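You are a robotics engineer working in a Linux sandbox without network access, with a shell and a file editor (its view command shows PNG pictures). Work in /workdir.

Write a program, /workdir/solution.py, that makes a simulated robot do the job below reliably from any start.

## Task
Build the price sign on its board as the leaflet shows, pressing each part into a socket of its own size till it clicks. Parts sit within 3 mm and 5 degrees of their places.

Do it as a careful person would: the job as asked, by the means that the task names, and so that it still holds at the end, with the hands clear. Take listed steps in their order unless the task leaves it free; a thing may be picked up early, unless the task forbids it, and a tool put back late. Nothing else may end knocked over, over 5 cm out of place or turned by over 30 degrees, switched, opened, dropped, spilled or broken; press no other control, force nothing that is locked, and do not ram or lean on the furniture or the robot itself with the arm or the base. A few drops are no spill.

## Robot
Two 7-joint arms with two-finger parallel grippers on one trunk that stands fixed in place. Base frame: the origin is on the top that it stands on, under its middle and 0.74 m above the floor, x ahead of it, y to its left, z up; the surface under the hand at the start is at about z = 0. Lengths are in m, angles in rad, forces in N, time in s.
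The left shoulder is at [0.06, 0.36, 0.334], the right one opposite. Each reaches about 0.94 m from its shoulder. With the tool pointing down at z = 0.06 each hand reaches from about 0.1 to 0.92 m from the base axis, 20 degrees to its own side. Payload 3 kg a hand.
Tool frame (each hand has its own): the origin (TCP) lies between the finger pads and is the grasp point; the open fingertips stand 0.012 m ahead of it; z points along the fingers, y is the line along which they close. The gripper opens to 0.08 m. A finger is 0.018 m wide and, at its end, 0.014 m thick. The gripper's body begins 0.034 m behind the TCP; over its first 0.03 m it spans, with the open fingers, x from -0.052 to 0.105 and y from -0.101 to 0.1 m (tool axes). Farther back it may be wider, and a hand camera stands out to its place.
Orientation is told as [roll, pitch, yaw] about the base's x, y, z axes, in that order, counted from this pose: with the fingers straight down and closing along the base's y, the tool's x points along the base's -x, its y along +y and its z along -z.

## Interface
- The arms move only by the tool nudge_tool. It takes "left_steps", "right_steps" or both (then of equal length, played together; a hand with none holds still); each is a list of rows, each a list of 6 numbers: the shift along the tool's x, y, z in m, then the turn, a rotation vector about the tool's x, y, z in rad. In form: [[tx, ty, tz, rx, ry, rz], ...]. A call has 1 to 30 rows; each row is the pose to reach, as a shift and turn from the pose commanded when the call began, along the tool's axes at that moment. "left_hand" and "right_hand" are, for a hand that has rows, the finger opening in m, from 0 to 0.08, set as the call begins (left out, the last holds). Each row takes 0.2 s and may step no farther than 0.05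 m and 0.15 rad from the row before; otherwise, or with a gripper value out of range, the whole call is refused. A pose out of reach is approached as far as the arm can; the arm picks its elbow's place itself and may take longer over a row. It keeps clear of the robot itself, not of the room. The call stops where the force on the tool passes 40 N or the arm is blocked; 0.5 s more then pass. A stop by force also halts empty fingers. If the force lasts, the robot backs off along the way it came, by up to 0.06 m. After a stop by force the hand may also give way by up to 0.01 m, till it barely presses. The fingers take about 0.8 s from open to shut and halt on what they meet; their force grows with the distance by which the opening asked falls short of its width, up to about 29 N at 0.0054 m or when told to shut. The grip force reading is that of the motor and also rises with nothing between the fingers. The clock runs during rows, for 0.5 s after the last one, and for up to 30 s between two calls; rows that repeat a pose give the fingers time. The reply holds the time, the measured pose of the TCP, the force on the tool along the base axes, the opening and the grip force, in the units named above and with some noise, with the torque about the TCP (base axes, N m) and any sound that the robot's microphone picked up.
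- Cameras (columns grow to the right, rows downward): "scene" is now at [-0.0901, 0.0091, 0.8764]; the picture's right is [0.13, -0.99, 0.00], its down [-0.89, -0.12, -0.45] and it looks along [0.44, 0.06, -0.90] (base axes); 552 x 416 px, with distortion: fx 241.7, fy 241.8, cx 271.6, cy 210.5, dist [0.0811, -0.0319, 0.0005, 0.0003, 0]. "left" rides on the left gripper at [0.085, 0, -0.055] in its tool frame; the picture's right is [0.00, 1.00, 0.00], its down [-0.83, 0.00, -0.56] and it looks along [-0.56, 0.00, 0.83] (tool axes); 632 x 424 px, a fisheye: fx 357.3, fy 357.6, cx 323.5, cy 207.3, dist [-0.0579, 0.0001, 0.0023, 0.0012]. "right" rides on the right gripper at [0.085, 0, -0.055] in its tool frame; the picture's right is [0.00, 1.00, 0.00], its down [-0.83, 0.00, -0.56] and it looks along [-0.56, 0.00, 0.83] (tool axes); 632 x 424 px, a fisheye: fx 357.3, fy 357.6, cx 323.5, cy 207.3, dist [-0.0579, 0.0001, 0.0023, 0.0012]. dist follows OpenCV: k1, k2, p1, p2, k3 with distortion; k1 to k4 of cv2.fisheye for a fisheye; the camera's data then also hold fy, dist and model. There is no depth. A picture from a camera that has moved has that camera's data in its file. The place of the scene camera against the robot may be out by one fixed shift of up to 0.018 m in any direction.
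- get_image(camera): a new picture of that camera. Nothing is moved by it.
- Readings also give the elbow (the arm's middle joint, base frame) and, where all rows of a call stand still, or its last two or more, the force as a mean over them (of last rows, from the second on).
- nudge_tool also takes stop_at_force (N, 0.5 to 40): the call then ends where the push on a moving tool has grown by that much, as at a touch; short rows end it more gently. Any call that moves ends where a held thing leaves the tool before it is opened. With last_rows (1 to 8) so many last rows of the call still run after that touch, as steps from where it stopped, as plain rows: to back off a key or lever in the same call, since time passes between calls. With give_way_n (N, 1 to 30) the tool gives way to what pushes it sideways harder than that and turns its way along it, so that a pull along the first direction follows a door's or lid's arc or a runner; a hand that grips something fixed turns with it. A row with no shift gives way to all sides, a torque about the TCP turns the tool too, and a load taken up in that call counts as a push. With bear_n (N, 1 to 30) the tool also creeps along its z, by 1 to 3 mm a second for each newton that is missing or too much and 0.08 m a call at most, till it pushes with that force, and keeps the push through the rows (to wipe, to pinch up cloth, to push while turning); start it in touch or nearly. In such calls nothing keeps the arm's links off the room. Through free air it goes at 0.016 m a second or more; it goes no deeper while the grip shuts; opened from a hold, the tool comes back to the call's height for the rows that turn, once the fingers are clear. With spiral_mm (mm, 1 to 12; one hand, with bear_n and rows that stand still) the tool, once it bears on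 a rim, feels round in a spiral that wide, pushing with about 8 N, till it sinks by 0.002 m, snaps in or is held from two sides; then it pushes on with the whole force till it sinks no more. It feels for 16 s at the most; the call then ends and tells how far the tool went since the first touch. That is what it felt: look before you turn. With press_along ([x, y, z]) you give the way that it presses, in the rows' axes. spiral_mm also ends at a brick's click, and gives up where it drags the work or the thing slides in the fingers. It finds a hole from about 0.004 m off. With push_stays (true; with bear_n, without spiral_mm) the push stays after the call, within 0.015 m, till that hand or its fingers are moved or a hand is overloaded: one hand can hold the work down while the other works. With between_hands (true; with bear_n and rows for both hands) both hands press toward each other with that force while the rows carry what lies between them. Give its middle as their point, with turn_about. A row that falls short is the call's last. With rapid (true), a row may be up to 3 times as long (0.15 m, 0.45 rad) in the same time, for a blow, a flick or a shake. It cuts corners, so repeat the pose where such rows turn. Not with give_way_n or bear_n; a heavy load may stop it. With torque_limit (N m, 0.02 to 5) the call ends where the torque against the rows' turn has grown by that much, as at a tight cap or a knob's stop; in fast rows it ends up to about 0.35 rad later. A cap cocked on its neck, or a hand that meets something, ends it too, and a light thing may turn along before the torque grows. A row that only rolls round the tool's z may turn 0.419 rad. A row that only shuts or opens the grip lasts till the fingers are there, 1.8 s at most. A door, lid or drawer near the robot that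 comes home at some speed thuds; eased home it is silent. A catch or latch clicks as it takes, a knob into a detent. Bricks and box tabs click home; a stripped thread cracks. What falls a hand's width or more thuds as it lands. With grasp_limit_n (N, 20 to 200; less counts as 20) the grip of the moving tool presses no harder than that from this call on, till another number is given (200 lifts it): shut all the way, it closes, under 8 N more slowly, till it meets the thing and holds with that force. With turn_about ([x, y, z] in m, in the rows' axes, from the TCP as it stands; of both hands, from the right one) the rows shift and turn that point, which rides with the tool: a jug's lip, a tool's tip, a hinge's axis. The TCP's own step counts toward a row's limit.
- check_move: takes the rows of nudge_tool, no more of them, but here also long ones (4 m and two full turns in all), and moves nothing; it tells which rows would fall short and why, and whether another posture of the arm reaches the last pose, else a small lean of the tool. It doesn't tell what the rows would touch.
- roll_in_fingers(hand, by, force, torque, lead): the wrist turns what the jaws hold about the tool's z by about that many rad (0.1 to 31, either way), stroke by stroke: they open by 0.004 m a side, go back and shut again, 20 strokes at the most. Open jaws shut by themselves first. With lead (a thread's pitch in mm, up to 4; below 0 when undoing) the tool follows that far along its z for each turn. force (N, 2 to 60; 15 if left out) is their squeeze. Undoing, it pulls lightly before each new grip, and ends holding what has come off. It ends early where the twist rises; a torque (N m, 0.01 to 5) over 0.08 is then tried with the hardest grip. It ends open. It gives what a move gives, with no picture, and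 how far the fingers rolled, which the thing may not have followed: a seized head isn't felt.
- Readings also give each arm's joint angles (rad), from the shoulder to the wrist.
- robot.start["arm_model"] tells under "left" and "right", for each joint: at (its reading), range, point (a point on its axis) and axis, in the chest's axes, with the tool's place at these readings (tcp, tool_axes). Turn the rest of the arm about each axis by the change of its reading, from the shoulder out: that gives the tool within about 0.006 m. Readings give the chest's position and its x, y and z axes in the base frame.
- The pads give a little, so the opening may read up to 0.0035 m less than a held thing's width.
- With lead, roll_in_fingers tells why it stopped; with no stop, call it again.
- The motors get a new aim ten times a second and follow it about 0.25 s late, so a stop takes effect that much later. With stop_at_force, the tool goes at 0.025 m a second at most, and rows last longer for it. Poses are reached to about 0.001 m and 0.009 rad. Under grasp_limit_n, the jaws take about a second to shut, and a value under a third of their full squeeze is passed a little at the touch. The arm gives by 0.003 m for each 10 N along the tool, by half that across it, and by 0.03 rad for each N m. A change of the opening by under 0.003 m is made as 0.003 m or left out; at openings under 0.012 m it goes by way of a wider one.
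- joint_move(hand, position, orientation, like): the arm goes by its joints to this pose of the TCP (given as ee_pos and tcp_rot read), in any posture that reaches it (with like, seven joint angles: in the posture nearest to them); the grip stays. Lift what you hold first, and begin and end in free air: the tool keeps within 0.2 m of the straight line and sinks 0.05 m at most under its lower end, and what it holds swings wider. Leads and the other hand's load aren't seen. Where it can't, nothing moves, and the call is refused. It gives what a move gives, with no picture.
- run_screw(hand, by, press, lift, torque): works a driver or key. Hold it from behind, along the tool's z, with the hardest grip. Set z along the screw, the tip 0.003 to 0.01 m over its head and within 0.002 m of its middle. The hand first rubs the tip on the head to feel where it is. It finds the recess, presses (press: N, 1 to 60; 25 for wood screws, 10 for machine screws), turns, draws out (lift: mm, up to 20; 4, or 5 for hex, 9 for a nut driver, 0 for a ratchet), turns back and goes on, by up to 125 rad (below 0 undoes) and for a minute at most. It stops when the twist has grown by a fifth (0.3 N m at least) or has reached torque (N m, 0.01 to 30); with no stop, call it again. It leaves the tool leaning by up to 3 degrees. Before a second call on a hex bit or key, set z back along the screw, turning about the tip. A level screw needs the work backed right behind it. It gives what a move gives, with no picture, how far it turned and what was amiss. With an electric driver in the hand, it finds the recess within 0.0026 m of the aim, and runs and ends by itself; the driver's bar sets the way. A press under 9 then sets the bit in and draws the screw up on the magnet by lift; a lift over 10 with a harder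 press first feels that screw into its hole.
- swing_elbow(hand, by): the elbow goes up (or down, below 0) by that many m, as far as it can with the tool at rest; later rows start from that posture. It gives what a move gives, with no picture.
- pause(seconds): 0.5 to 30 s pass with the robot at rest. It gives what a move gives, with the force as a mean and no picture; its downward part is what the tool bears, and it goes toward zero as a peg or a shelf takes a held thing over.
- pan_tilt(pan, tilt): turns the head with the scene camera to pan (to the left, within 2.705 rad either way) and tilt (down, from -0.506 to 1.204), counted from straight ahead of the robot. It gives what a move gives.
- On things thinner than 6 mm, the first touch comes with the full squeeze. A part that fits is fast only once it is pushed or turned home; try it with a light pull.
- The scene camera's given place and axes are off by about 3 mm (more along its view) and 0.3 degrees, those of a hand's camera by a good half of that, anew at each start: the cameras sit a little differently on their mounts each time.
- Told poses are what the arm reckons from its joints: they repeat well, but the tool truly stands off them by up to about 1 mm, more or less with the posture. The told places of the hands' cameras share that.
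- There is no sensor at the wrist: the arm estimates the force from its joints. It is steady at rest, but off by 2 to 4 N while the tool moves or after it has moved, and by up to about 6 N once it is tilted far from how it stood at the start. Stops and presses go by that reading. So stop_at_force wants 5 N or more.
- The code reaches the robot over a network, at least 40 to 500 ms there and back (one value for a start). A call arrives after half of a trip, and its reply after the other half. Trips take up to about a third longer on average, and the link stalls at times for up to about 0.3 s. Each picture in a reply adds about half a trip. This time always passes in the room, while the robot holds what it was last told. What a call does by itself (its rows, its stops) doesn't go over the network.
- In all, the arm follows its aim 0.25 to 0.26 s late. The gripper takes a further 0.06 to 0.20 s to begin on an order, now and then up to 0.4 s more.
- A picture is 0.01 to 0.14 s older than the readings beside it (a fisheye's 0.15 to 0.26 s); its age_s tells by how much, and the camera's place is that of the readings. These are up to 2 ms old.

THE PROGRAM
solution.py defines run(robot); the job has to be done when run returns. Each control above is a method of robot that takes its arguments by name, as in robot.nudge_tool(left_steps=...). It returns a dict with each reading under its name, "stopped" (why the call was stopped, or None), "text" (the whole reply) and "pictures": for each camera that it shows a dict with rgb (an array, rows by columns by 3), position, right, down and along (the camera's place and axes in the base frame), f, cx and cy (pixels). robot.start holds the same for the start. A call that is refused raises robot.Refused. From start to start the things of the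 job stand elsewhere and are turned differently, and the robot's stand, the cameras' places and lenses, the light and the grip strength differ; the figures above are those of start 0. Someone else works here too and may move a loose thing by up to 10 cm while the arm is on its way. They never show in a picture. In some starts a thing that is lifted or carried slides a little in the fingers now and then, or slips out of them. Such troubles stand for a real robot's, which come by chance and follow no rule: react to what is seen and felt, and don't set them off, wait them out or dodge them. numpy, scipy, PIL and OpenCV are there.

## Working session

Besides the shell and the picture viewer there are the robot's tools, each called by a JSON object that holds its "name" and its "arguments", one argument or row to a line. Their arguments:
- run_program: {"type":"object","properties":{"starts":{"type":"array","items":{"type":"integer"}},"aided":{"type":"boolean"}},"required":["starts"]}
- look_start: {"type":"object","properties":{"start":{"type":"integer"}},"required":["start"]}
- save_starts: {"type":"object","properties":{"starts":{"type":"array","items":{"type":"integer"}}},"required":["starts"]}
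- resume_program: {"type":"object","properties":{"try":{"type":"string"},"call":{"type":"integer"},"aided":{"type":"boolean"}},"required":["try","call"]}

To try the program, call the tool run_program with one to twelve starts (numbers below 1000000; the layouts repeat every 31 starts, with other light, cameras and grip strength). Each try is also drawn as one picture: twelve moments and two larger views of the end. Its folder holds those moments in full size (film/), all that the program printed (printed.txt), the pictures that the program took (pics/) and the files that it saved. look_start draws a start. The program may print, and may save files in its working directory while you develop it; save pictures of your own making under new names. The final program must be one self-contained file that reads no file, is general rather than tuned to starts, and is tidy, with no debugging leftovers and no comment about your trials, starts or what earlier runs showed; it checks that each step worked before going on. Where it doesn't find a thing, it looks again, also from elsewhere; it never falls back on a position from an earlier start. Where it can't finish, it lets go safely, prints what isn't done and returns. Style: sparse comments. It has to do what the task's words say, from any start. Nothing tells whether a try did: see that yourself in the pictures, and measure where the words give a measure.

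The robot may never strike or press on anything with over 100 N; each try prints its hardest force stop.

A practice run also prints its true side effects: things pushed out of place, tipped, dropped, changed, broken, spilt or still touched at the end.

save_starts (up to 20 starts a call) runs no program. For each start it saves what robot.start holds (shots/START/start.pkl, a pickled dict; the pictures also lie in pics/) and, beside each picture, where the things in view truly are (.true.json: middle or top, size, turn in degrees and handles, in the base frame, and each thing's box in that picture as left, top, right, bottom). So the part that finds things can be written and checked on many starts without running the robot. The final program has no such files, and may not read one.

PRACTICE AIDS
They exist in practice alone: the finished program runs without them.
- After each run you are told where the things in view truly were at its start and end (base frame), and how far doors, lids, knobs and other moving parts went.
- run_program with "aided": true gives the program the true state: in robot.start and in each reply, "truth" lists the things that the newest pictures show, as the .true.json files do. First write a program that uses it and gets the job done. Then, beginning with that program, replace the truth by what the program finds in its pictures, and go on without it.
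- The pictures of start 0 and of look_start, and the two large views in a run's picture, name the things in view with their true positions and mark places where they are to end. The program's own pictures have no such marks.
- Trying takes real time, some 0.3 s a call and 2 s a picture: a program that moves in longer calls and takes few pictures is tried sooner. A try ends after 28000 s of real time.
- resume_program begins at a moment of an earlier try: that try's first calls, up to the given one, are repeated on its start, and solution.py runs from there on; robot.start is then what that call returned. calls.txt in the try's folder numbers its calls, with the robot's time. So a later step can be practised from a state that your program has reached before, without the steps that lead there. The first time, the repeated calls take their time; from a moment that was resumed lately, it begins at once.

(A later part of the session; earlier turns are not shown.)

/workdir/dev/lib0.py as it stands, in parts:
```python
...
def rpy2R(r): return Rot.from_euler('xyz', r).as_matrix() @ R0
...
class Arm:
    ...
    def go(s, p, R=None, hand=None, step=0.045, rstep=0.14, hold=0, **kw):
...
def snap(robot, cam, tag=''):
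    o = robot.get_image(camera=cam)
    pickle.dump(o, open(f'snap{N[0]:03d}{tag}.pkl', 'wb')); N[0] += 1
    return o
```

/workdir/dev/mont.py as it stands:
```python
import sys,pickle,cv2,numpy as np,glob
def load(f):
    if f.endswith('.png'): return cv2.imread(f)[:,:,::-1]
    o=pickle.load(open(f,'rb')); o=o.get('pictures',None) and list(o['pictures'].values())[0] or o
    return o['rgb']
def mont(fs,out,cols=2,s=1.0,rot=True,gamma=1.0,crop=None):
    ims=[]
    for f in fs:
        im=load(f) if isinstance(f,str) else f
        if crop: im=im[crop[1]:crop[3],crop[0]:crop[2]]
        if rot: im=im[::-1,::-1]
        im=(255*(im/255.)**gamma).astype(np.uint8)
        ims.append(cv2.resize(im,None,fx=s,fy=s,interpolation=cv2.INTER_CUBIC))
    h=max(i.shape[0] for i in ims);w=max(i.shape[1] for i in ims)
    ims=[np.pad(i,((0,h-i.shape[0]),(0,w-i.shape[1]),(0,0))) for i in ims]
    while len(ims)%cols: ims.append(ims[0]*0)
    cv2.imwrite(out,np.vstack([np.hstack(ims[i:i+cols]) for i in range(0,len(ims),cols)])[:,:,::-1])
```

View /workdir/dev/m0.png

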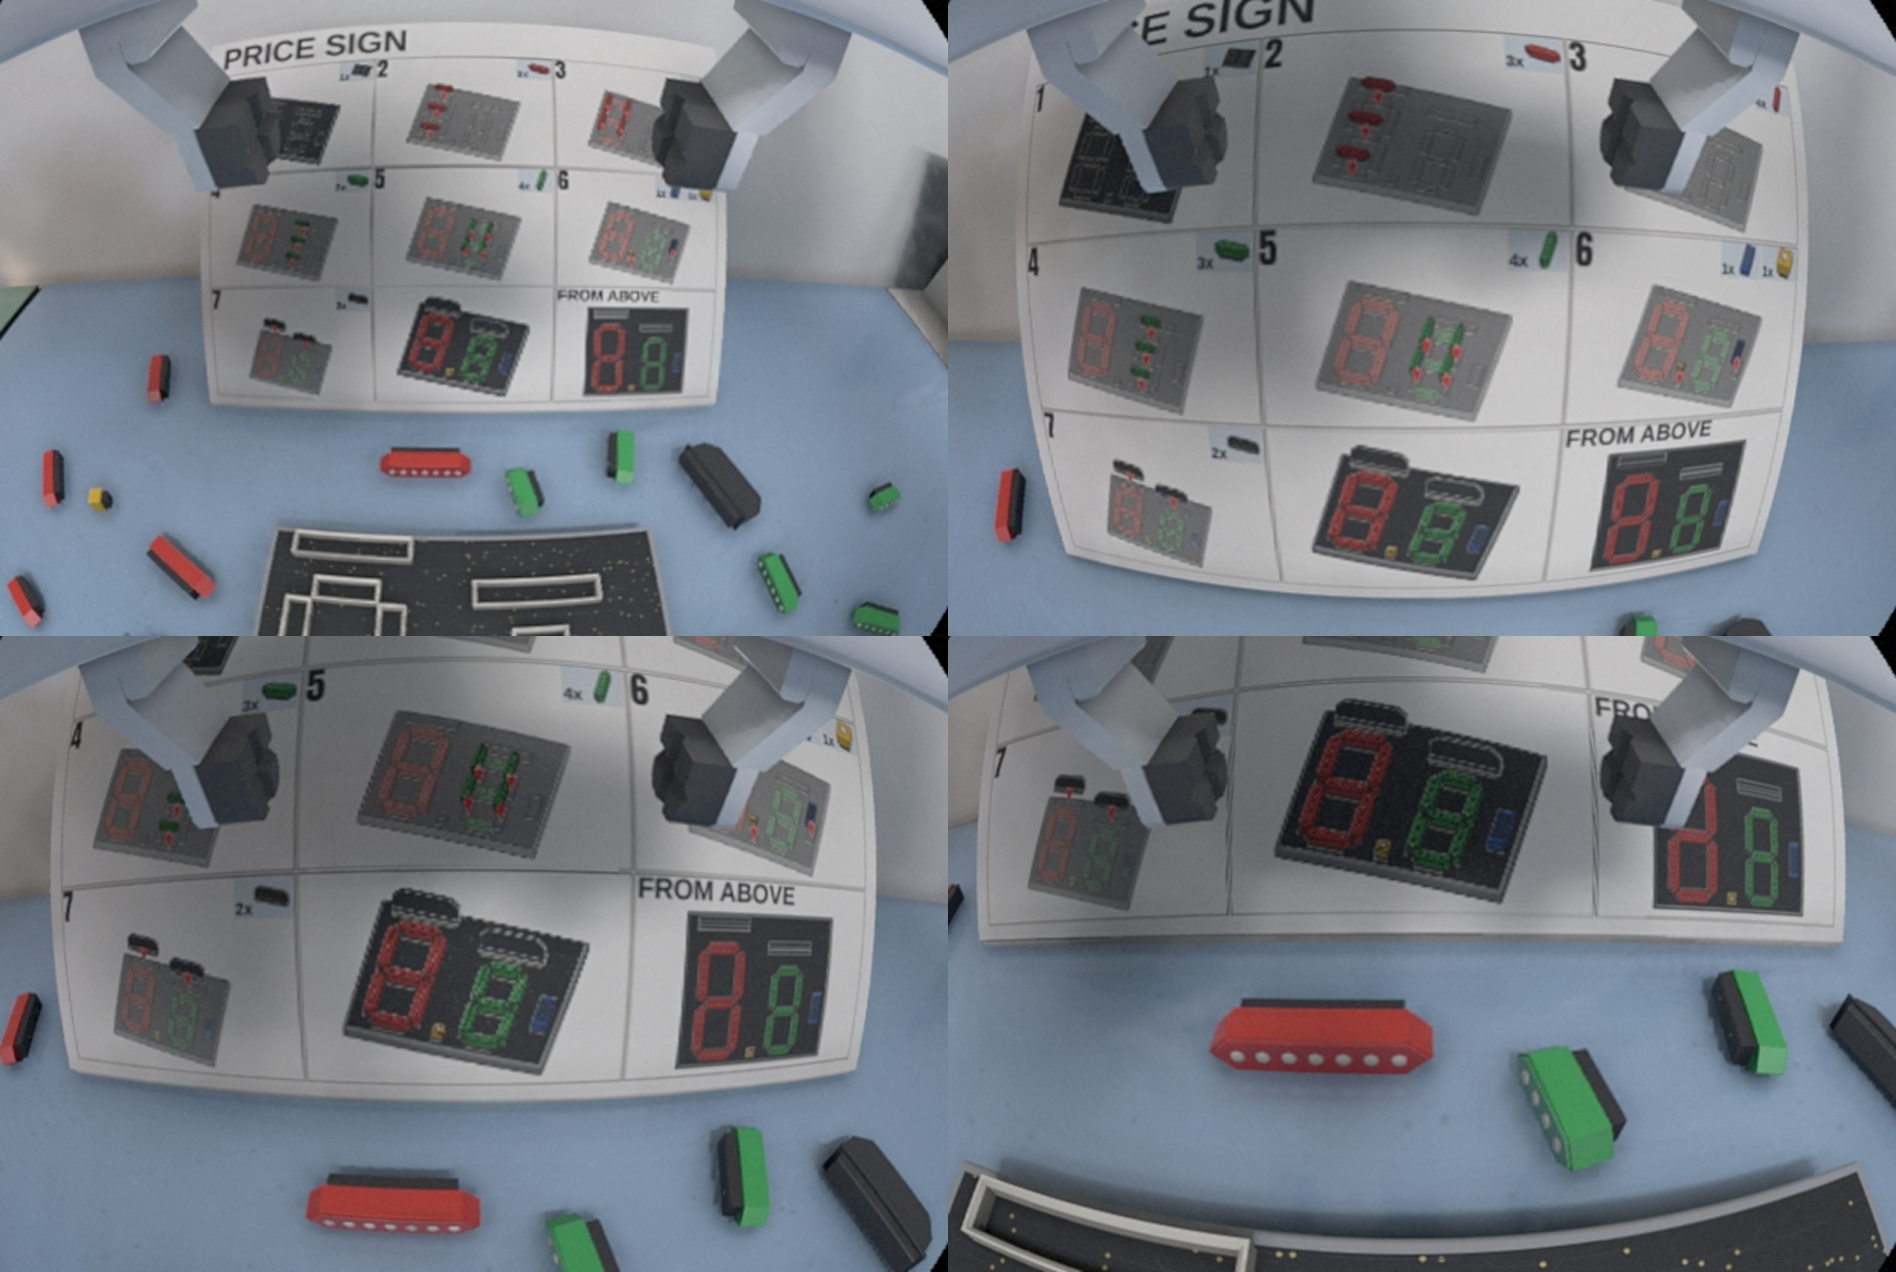

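View /workdir/dev/m2.png

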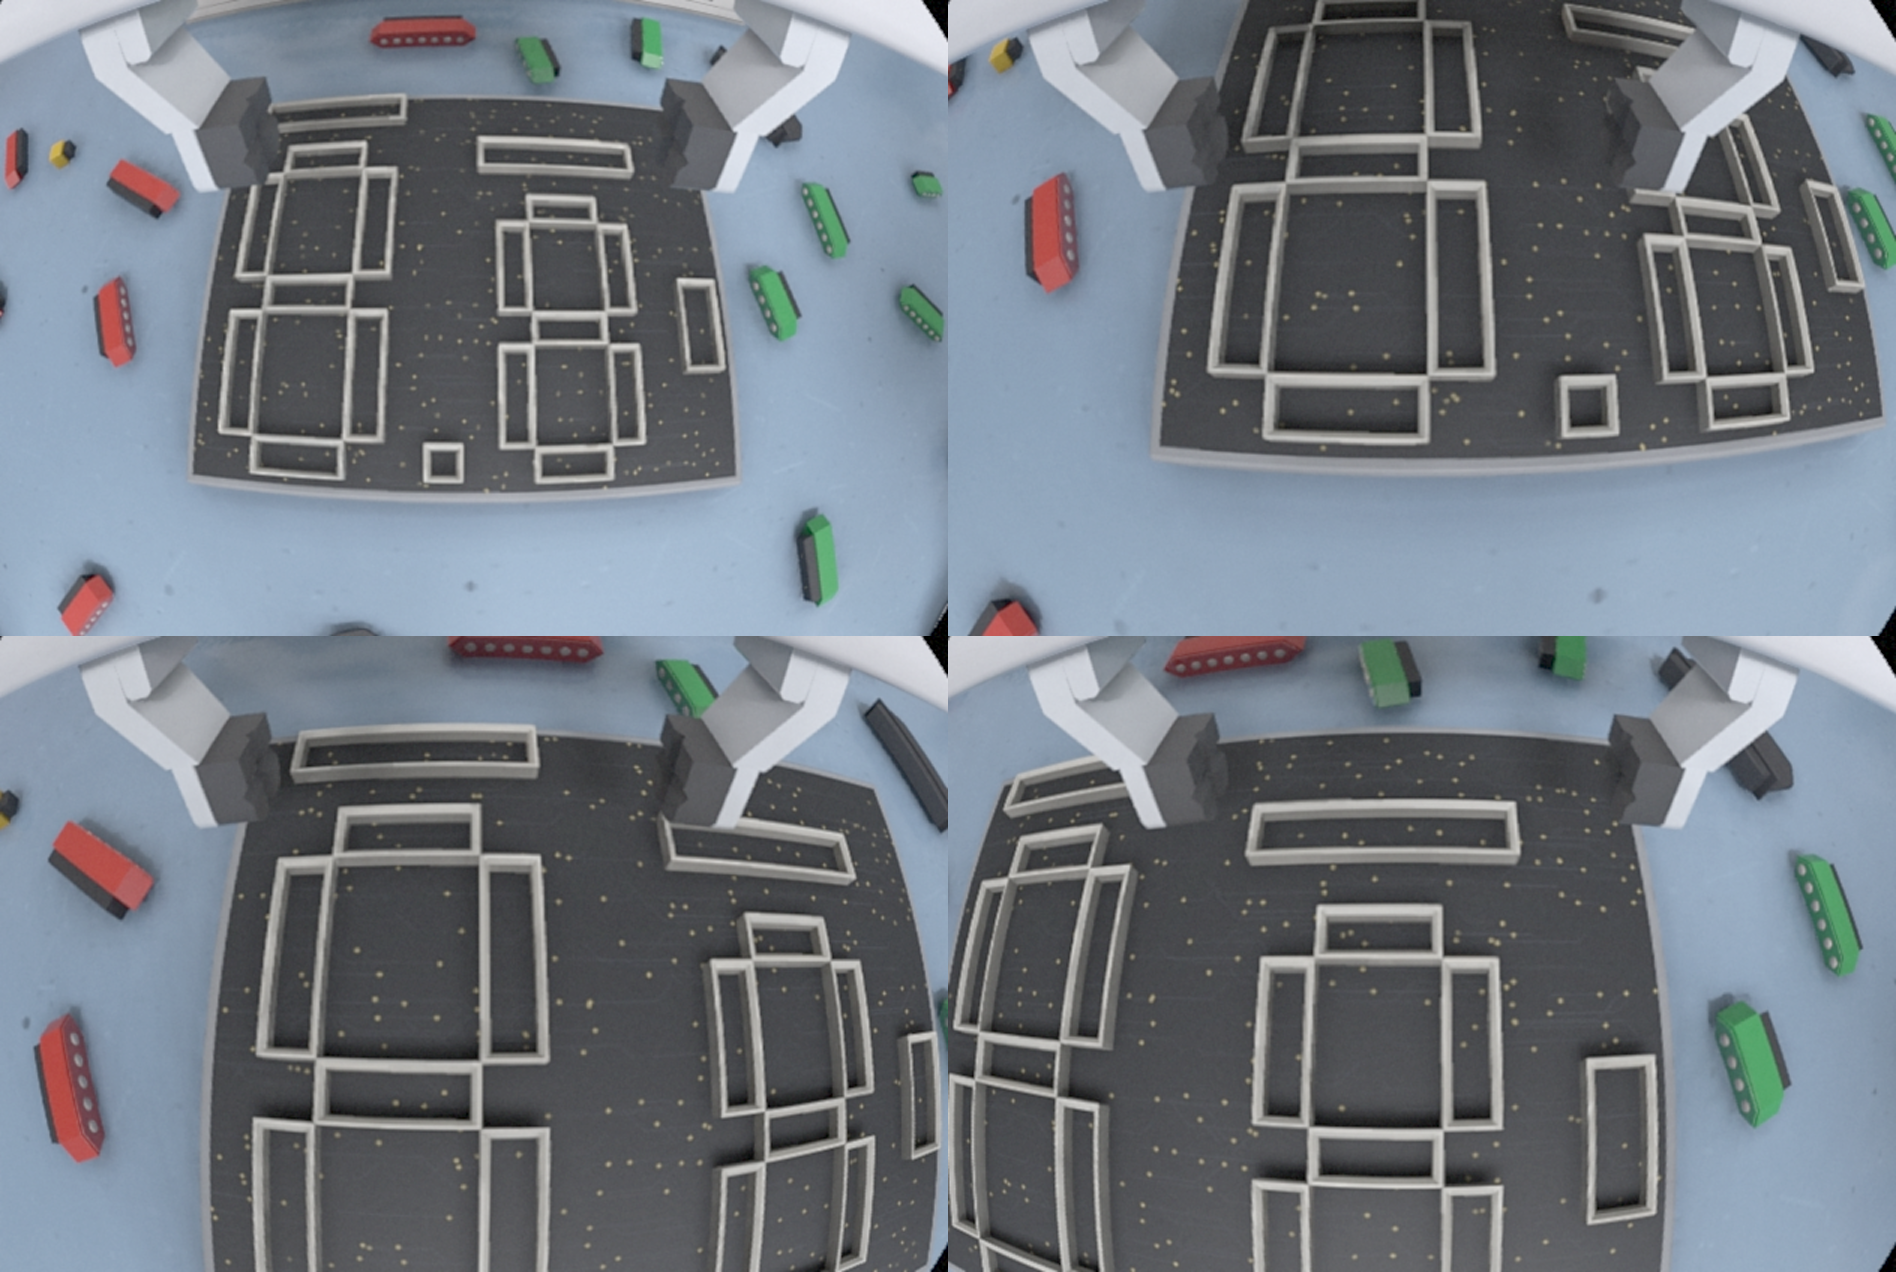

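View /workdir/dev/m3.png

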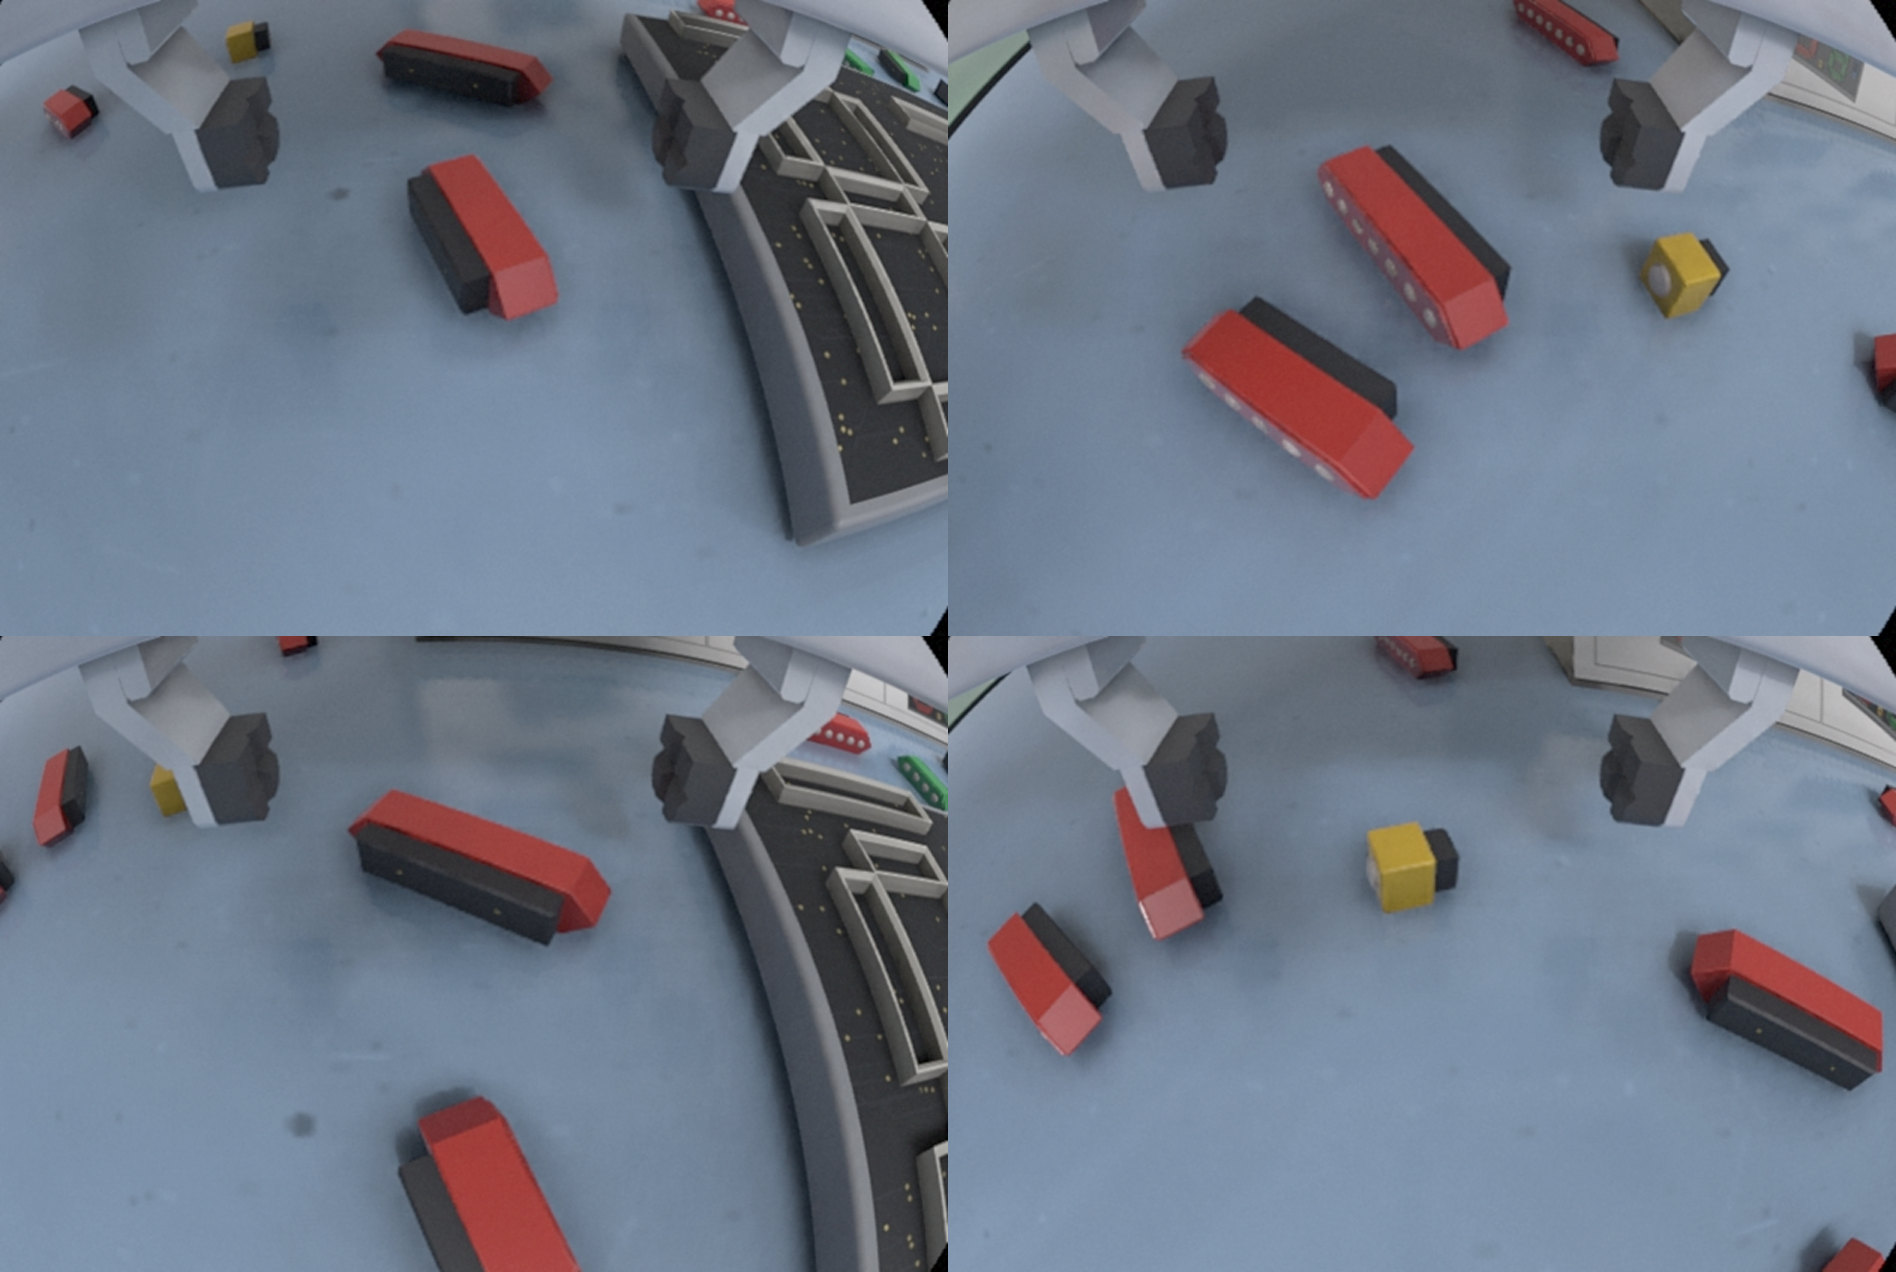

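```bash
cd /workdir; cat dev/lib0.py > solution.py; cat >> solution.py <<'EOF'
def tool(z, x):
    z = np.array(z, float); z /= np.linalg.norm(z); x = np.array(x, float); x -= z * (x @ z); x /= np.linalg.norm(x)
    return np.c_[x, np.cross(z, x), z]
def run(robot):
    L, R = Arm(robot, 'left'), Arm(robot, 'right')
    for t in robot.start['truth']: print(t)
    # side view of left hand
    o = L.go([0.42, 0.15, 0.2], rpy2R([0, 0, 0]), hold=1)
    o = R.go([0.42, -0.2, 0.3], rpy2R([0, 0, 1.5708]), hold=1); print(o['text'])
    o = R.go([0.42, -0.1, 0.2], rpy2R([0, -0.97, 1.5708]), hold=1); print(o['text'])
    snap(robot, 'right')
    o = L.go([0.42, 0.15, 0.2], rpy2R([0, 0, 0]), hold=3, hand=0.02)
    snap(robot, 'right'); snap(robot, 'left')
    o = L.go([0.42, 0.15, 0.2], rpy2R([0, 0, -1.5708]), hold=1, hand=0.04); print(o['text'])
    snap(robot, 'right'); snap(robot, 'left')
    o = L.go([0.42, 0.05, 0.2], rpy2R([0, 0, -1.5708]), hold=1, hand=0.04); print(o['text'])
    snap(robot, 'right')
    o = L.go([0.42, 0.05, 0.2], rpy2R([0, 0, 0]), hold=1, hand=0.04); print(o['text'])
    snap(robot, 'right')
    o = L.go([0.45, 0.35, 0.25], rpy2R([0, 0, 0]), hold=1, hand=0.08)
    o = R.go([0.42, -0.2, 0.2], rpy2R([0, 0, 0]), hold=1)
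    for c in ([0.46, -0.185], [0.21, -0.35], [0.135, 0.015]):
        for yaw in (0, 0.8, 1.57):
            o = R.go([c[0], c[1], 0.12], rpy2R([0, 0, yaw]))
            o = R.go([c[0], c[1], 0.05], rpy2R([0, 0, yaw]), hold=1); print(o['text'])
            o = snap(robot, 'right'); print([t for t in o['truth'] if 'bar' not in t['name']])
        o = R.go([c[0], c[1], 0.12], rpy2R([0, 0, 0]))
EOF
```

```text
(no output)
```

{"name": "run_program", "arguments": {
  "starts": [3],
  "aided": true
}}

```text
start 3: the program ran to its end; ended at 56 s after 46 calls; force stops 0; side effects: none; picture: runs/005_start3/film.png
truly, at the start (base frame, m): sign board middle [0.325, 0.0, 0.012], turned -90.0 degrees; short red bar middle [0.15, 0.197, 0.007], turned -42.0 degrees; short red bar middle [0.319, 0.316, 0.007], turned -122.0 degrees; short red bar middle [0.303, 0.183, 0.007], turned 23.0 degrees; long red bar middle [0.487, 0.026, 0.007], turned 0.0 degrees; long red bar middle [0.562, 0.274, 0.007], turned -69.0 degrees; long red bar middle [0.435, 0.34, 0.007], turned -58.0 degrees; long red bar middle [0.382, 0.187, 0.007], turned 152.0 degrees; short green bar middle [0.463, -0.042, 0.006], turned -167.0 degrees; short green bar middle [0.316, -0.158, 0.006], turned -161.0 degrees; short green bar middle [0.415, -0.349, 0.006], turned -83.0 degrees; long green bar middle [0.18, -0.174, 0.006], turned 103.0 degrees; long green bar middle [0.49, -0.113, 0.006], turned 78.0 degrees; long green bar middle [0.313, -0.291, 0.006], turned -32.0 degrees; long green bar middle [0.368, -0.212, 0.006], turned -79.0 degrees; yellow dot middle [0.424, 0.275, 0.007], turned -74.0 degrees
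truly, at the end (base frame, m): sign board middle [0.325, 0.0, 0.012], turned -90.0 degrees; short red bar middle [0.15, 0.197, 0.007], turned -42.0 degrees; short red bar middle [0.319, 0.316, 0.007], turned -122.0 degrees; short red bar middle [0.303, 0.183, 0.007], turned 23.0 degrees; long red bar middle [0.487, 0.026, 0.007], turned 0.0 degrees; long red bar middle [0.562, 0.274, 0.007], turned -69.0 degrees; long red bar middle [0.435, 0.34, 0.007], turned -58.0 degrees; long red bar middle [0.382, 0.187, 0.007], turned 152.0 degrees; short green bar middle [0.463, -0.042, 0.006], turned -167.0 degrees; short green bar middle [0.316, -0.158, 0.006], turned -161.0 degrees; short green bar middle [0.415, -0.349, 0.006], turned -83.0 degrees; long green bar middle [0.18, -0.174, 0.006], turned 103.0 degrees; long green bar middle [0.49, -0.113, 0.006], turned 78.0 degrees; long green bar middle [0.313, -0.291, 0.006], turned -32.0 degrees; long green bar middle [0.368, -0.212, 0.006], turned -79.0 degrees; yellow dot middle [0.424, 0.275, 0.007], turned -74.0 degrees
 'tilt': 90, 'foot_top_z': [0.0, 0.014]}]
time: 52.8
left_ee_pos: [0.4503, 0.3501, 0.2502]
left_tcp_rot: [0.0, -0.002, -0.002]
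left_force: [-0.9, 0.0, 1.1]
left_ft_torque: [0.03, -0.08, 0.01]
left_gripper_width: 0.0799
left_finger_force: 0.0
left_joint angles: [0.602, -0.429, -0.592, 2.674, -0.312, 0.853, 0.262]
left_elbow: [0.029, 0.437, 0.65]
right_ee_pos: [0.3079, -0.284, 0.1175]
right_tcp_rot: [0.002, -0.002, 0.005]
right_force: [1.1, 0.7, -1.4]
right_ft_torque: [0.07, -0.03, 0.1]
right_gripper_width: 0.0799
right_finger_force: 0.0
right_joint angles: [-0.686, -1.321, 1.548, 3.033, 1.524, 1.326, -0.581]
right_elbow: [-0.124, -0.1022, 0.4139]
right hand out of reach, approached as far as the arm can: row 1 (row 1: the arm would meet the robot's body; short by 0.044 m and 0.105 rad)
right joints allow a turn about the tool's z of: [0.0, -2.967]
chest position: [-0.0, 0.0, 0.3339]
chest axes: [[1.0, 0.0, 0.0], [0.0, 1.0, 0.0], [0.0, 0.0, 1.0]]
head pan, tilt: [0.072, 1.122]
[{'name': 'sign board', 'centre': [0.325, 0.0, 0.012], 'size': [0.24, 0.195, 0.024], 'yaw': -90.0, 'tilt': 0, 'foot_top_z': [0.0, 0.024]}, {'name': 'yellow dot', 'centre': [0.424, 0.275, 0.007], 'size': [0.014, 0.014, 0.018], 'yaw': -74.0, 'tilt': 90, 'foot_top_z': [0.0, 0.014]}]
time: 54.8
left_ee_pos: [0.4503, 0.3501, 0.2502]
left_tcp_rot: [0.0, -0.002, -0.002]
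left_force: [-0.8, 0.1, 1.2]
left_ft_torque: [0.02, -0.09, 0.02]
left_gripper_width: 0.0799
left_finger_force: 0.0
left_joint angles: [0.602, -0.429, -0.592, 2.674, -0.312, 0.853, 0.262]
left_elbow: [0.029, 0.437, 0.65]
right_ee_pos: [0.3079, -0.284, 0.1175]
right_tcp_rot: [0.002, -0.002, 0.005]
right_force: [1.1, 0.6, -1.1]
right_ft_torque: [0.08, -0.03, 0.1]
right_gripper_width: 0.0799
right_finger_force: 0.0
right_joint angles: [-0.686, -1.321, 1.548, 3.033, 1.524, 1.326, -0.581]
right_elbow: [-0.124, -0.1022, 0.4139]
right hand out of reach, approached as far as the arm can: row 1 (row 1: the arm would meet the robot's body; short by 0.029 m and 0.122 rad)
right joints allow a turn about the tool's z of: [0.0, -2.967]
chest position: [-0.0, 0.0, 0.3339]
chest axes: [[1.0, 0.0, 0.0], [0.0, 1.0, 0.0], [0.0, 0.0, 1.0]]
head pan, tilt: [0.072, 1.122]
[{'name': 'sign board', 'centre': [0.325, 0.0, 0.012], 'size': [0.24, 0.195, 0.024], 'yaw': -90.0, 'tilt': 0, 'foot_top_z': [0.0, 0.024]}, {'name': 'yellow dot', 'centre': [0.424, 0.275, 0.007], 'size': [0.014, 0.014, 0.018], 'yaw': -74.0, 'tilt': 90, 'foot_top_z': [0.0, 0.014]}]
```

```bash
cd /workdir; d=$(ls -d runs/* | tail -1); echo $d; grep -v "^{'name" $d/printed.txt | grep -v -E "force|torque|chest|head|elbow|gripper_w" | cut -c1-900; python3 -c "
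import sys; sys.path.insert(0,'dev')
from mont import *
f=sorted(glob.glob('$d/snap*.pkl'))
mont([f[0],f[1],f[3],f[5],f[6],f[2]],'dev/m0.png',2,1.3,gamma=0.7)
mont(f[7:16],'dev/m1.png',3,1.0,gamma=0.6)
"
```

```text
runs/005_start3
time: 5.0
left_ee_pos: [0.4201, 0.15, 0.2]
left_tcp_rot: [0.0, 0.0, 0.0]
left_joint angles: [0.71, -0.173, -0.188, 2.649, -0.052, 0.661, 0.565]
right_ee_pos: [0.4199, -0.2002, 0.2998]
right_tcp_rot: [-0.002, 0.0, 1.569]
right_joint angles: [0.445, -0.433, -0.026, 2.604, -0.014, 0.97, -1.14]
right joints allow a turn about the tool's z of: [3.84, -3.316]
time: 7.2
left_ee_pos: [0.4202, 0.1502, 0.2]
left_tcp_rot: [0.0, 0.0, 0.0]
left_joint angles: [0.71, -0.173, -0.188, 2.649, -0.052, 0.661, 0.565]
right_ee_pos: [0.4197, -0.0996, 0.2004]
right_tcp_rot: [-0.005, -0.971, 1.574]
right_joint angles: [0.946, -0.096, -0.543, 2.669, 1.517, 0.819, -2.449]
right joints allow a turn about the tool's z of: [4.363, -1.047]
time: 13.6
left_ee_pos: [0.4199, 0.1502, 0.1998]
left_tcp_rot: [-0.003, 0.002, -1.569]
left_joint angles: [0.834, -0.176, -0.316, 2.648, -0.087, 0.668, -0.979]
right_ee_pos: [0.4206, -0.0996, 0.2005]
right_tcp_rot: [-0.004, -0.97, 1.574]
right_joint angles: [0.944, -0.094, -0.543, 2.665, 1.513, 0.82, -2.447]
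left joints allow a turn about the tool's z of: [3.316, -3.142]
time: 15.8
left_ee_pos: [0.4201, 0.0495, 0.2001]
left_tcp_rot: [-0.003, 0.002, -1.569]
left_joint angles: [0.918, -0.009, -0.208, 2.459, 0.0, 0.695, -0.857]
right_ee_pos: [0.4207, -0.0997, 0.2005]
right_tcp_rot: [-0.004, -0.97, 1.573]
right_joint angles: [0.944, -0.094, -0.543, 2.665, 1.513, 0.82, -2.447]
left joints allow a turn about the tool's z of: [2.793, -2.793]
time: 19.4
left_ee_pos: [0.4201, 0.0501, 0.1997]
left_tcp_rot: [0.0, -0.002, 0.0]
left_joint angles: [0.871, -0.01, -0.161, 2.464, -0.003, 0.686, 0.714]
right_ee_pos: [0.4206, -0.0996, 0.2005]
right_tcp_rot: [-0.003, -0.97, 1.575]
right_joint angles: [0.944, -0.094, -0.543, 2.665, 1.513, 0.82, -2.447]
left joints allow a turn about the tool's z of: [4.363, -1.222]
time: 28.3
left_ee_pos: [0.4503, 0.3503, 0.2503]
left_tcp_rot: [0.0, -0.002, -0.002]
left_joint angles: [0.602, -0.431, -0.593, 2.674, -0.314, 0.853, 0.262]
right_ee_pos: [0.4597, -0.185, 0.05]
right_tcp_rot: [0.002, -0.002, 0.001]
right_joint angles: [0.225, 0.316, 0.148, 2.583, -0.19, 0.248, 0.55]
right joints allow a turn about the tool's z of: [2.443, -4.887]
[{'name': 'sign board', 'centre': [0.325, 0.0, 0.012], 'size': [0.24, 0.195, 0.024], 'yaw': -90.0, 'tilt': 0, 'foot_top_z': [0.0, 0.024]}, {'name': 'yellow dot', 'centre': [0.424, 0.275, 0.007], 'size': [0.014, 0.014, 0.018], 'yaw': -74.0, 'tilt': 90, 'foot_top_z': [0.0, 0.014]}]
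time: 31.8
left_ee_pos: [0.4503, 0.3502, 0.2503]
left_tcp_rot: [0.0, -0.002, -0.002]
left_joint angles: [0.602, -0.431, -0.592, 2.674, -0.314, 0.853, 0.262]
right_ee_pos: [0.4599, -0.1851, 0.0502]
right_tcp_rot: [0.0, -0.002, 0.803]
right_joint angles: [0.091, 0.326, 0.258, 2.576, -0.318, 0.262, -0.159]
right joints allow a turn about the tool's z of: [3.316, -4.014]
[{'name': 'sign board', 'centre': [0.325, 0.0, 0.012], 'size': [0.24, 0.195, 0.024], 'yaw': -90.0, 'tilt': 0, 'foot_top_z': [0.0, 0.024]}, {'name': 'yellow dot', 'centre': [0.424, 0.275, 0.007], 'size': [0.014, 0.014, 0.018], 'yaw': -74.0, 'tilt': 90, 'foot_top_z': [0.0, 0.014]}]
time: 35.4
left_ee_pos: [0.4503, 0.3502, 0.2503]
left_tcp_rot: [0.0, -0.002, -0.002]
left_joint angles: [0.602, -0.429, -0.592, 2.674, -0.312, 0.853, 0.262]
right_ee_pos: [0.4592, -0.1849, 0.0499]
right_tcp_rot: [-0.003, 0.004, 1.569]
right_joint angles: [-0.04, 0.344, 0.365, 2.567, -0.468, 0.278, -0.812]
right joints allow a turn about the tool's z of: [4.014, -3.316]
[{'name': 'sign board', 'centre': [0.325, 0.0, 0.012], 'size': [0.24, 0.195, 0.024], 'yaw': -90.0, 'tilt': 0, 'foot_top_z': [0.0, 0.024]}, {'name': 'yellow dot', 'centre': [0.424, 0.275, 0.007], 'size': [0.014, 0.014, 0.018], 'yaw': -74.0, 'tilt': 90, 'foot_top_z': [0.0, 0.014]}]
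time: 43.5
left_ee_pos: [0.4504, 0.3501, 0.2503]
left_tcp_rot: [0.0, -0.002, -0.002]
left_joint angles: [0.602, -0.429, -0.592, 2.674, -0.312, 0.853, 0.262]
right_ee_pos: [0.3094, -0.2849, 0.1178]
right_tcp_rot: [0.001, -0.003, -0.003]
right_joint angles: [-0.689, -1.239, 1.524, 3.033, 1.489, 1.244, -0.572]
right hand out of reach, approached as far as the arm can: row 1 (row 1: joint 4 at its end (1 is at the shoulder); short by 0.031 m and 0.0 rad)
right joints allow a turn about the tool's z of: [2.618, -2.967]
[{'name': 'sign board', 'centre': [0.325, 0.0, 0.012], 'size': [0.24, 0.195, 0.024], 'yaw': -90.0, 'tilt': 0, 'foot_top_z': [0.0, 0.024]}, {'name': 'yellow dot', 'centre': [0.424, 0.275, 0.007], 'size': [0.014, 0.014, 0.018], 'yaw': -74.0, 'tilt': 90, 'foot_top_z': [0.0, 0.014]}]
time: 45.6
left_ee_pos: [0.4503, 0.3501, 0.2502]
left_tcp_rot: [0.0, -0.002, -0.002]
left_joint angles: [0.602, -0.429, -0.592, 2.674, -0.312, 0.853, 0.262]
right_ee_pos: [0.3093, -0.2849, 0.1178]
right_tcp_rot: [0.001, -0.002, -0.003]
right_joint angles: [-0.689, -1.239, 1.524, 3.033, 1.489, 1.244, -0.572]
right hand out of reach, approached as far as the arm can: row 1 (row 1: joint 4 at its end (1 is at the shoulder); short by 0.023 m and 0.14 rad)
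right joints allow a turn about the tool's z of: [2.618, -2.967]
[{'name': 'sign board', 'centre': [0.325, 0.0, 0.012], 'size': [0.24, 0.195, 0.024], 'yaw': -90.0, 'tilt': 0, 'foot_top_z': [0.0, 0.024]}, {'name': 'yellow dot', 'centre': [0.424, 0.275, 0.007], 'size': [0.014, 0.014, 0.018], 'yaw': -74.0, 'tilt': 90, 'foot_top_z': [0.0, 0.014]}]
time: 47.7
left_ee_pos: [0.4503, 0.3501, 0.2502]
left_tcp_rot: [0.0, -0.002, -0.002]
left_joint angles: [0.602, -0.429, -0.592, 2.674, -0.312, 0.853, 0.262]
right_ee_pos: [0.3091, -0.2849, 0.1175]
right_tcp_rot: [0.002, -0.002, 0.005]
right_joint angles: [-0.691, -1.292, 1.539, 3.033, 1.511, 1.295, -0.583]
right hand out of reach, approached as far as the arm can: row 1 (row 1: joint 4 at its end (1 is at the shoulder); short by 0.011 m and 0.122 rad)
right joints allow a turn about the tool's z of: [1.222, -2.967]
[{'name': 'sign board', 'centre': [0.325, 0.0, 0.012], 'size': [0.24, 0.195, 0.024], 'yaw': -90.0, 'tilt': 0, 'foot_top_z': [0.0, 0.024]}, {'name': 'yellow dot', 'centre': [0.424, 0.275, 0.007], 'size': [0.014, 0.014, 0.018], 'yaw': -74.0, 'tilt': 90, 'foot_top_z': [0.0, 0.014]}]
time: 50.7
left_ee_pos: [0.4503, 0.3501, 0.2502]
left_tcp_rot: [0.0, -0.002, -0.002]
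left_joint angles: [0.602, -0.429, -0.592, 2.674, -0.312, 0.853, 0.262]
right_ee_pos: [0.3079, -0.2839, 0.1175]
right_tcp_rot: [0.002, -0.002, 0.005]
right_joint angles: [-0.686, -1.321, 1.548, 3.033, 1.524, 1.326, -0.581]
right hand out of reach, approached as far as the arm can: row 1 (row 1: the arm would meet the robot's body; short by 0.044 m and 0.0 rad)
right joints allow a turn about the tool's z of: [0.0, -2.967]
[{'name': 'sign board', 'centre': [0.325, 0.0, 0.012], 'size': [0.24, 0.195, 0.024], 'yaw': -90.0, 'tilt': 0, 'foot_top_z': [0.0, 0.024]}, {'name': 'yellow dot', 'centre': [0.424, 0.275, 0.007], 'size': [0.014, 0.014, 0.018], 'yaw': -74.0, 'tilt': 90, 'foot_top_z': [0.0, 0.014]}]
time: 52.8
left_ee_pos: [0.4503, 0.3501, 0.2502]
left_tcp_rot: [0.0, -0.002, -0.002]
left_joint angles: [0.602, -0.429, -0.592, 2.674, -0.312, 0.853, 0.262]
right_ee_pos: [0.3079, -0.284, 0.1175]
right_tcp_rot: [0.002, -0.002, 0.005]
right_joint angles: [-0.686, -1.321, 1.548, 3.033, 1.524, 1.326, -0.581]
right hand out of reach, approached as far as the arm can: row 1 (row 1: the arm would meet the robot's body; short by 0.044 m and 0.105 rad)
right joints allow a turn about the tool's z of: [0.0, -2.967]
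[{'name': 'sign board', 'centre': [0.325, 0.0, 0.012], 'size': [0.24, 0.195, 0.024], 'yaw': -90.0, 'tilt': 0, 'foot_top_z': [0.0, 0.024]}, {'name': 'yellow dot', 'centre': [0.424, 0.275, 0.007], 'size': [0.014, 0.014, 0.018], 'yaw': -74.0, 'tilt': 90, 'foot_top_z': [0.0, 0.014]}]
time: 54.8
left_ee_pos: [0.4503, 0.3501, 0.2502]
left_tcp_rot: [0.0, -0.002, -0.002]
left_joint angles: [0.602, -0.429, -0.592, 2.674, -0.312, 0.853, 0.262]
right_ee_pos: [0.3079, -0.284, 0.1175]
right_tcp_rot: [0.002, -0.002, 0.005]
right_joint angles: [-0.686, -1.321, 1.548, 3.033, 1.524, 1.326, -0.581]
right hand out of reach, approached as far as the arm can: row 1 (row 1: the arm would meet the robot's body; short by 0.029 m and 0.122 rad)
right joints allow a turn about the tool's z of: [0.0, -2.967]
[{'name': 'sign board', 'centre': [0.325, 0.0, 0.012], 'size': [0.24, 0.195, 0.024], 'yaw': -90.0, 'tilt': 0, 'foot_top_z': [0.0, 0.024]}, {'name': 'yellow dot', 'centre': [0.424, 0.275, 0.007], 'size': [0.014, 0.014, 0.018], 'yaw': -74.0, 'tilt': 90, 'foot_top_z': [0.0, 0.014]}]
```

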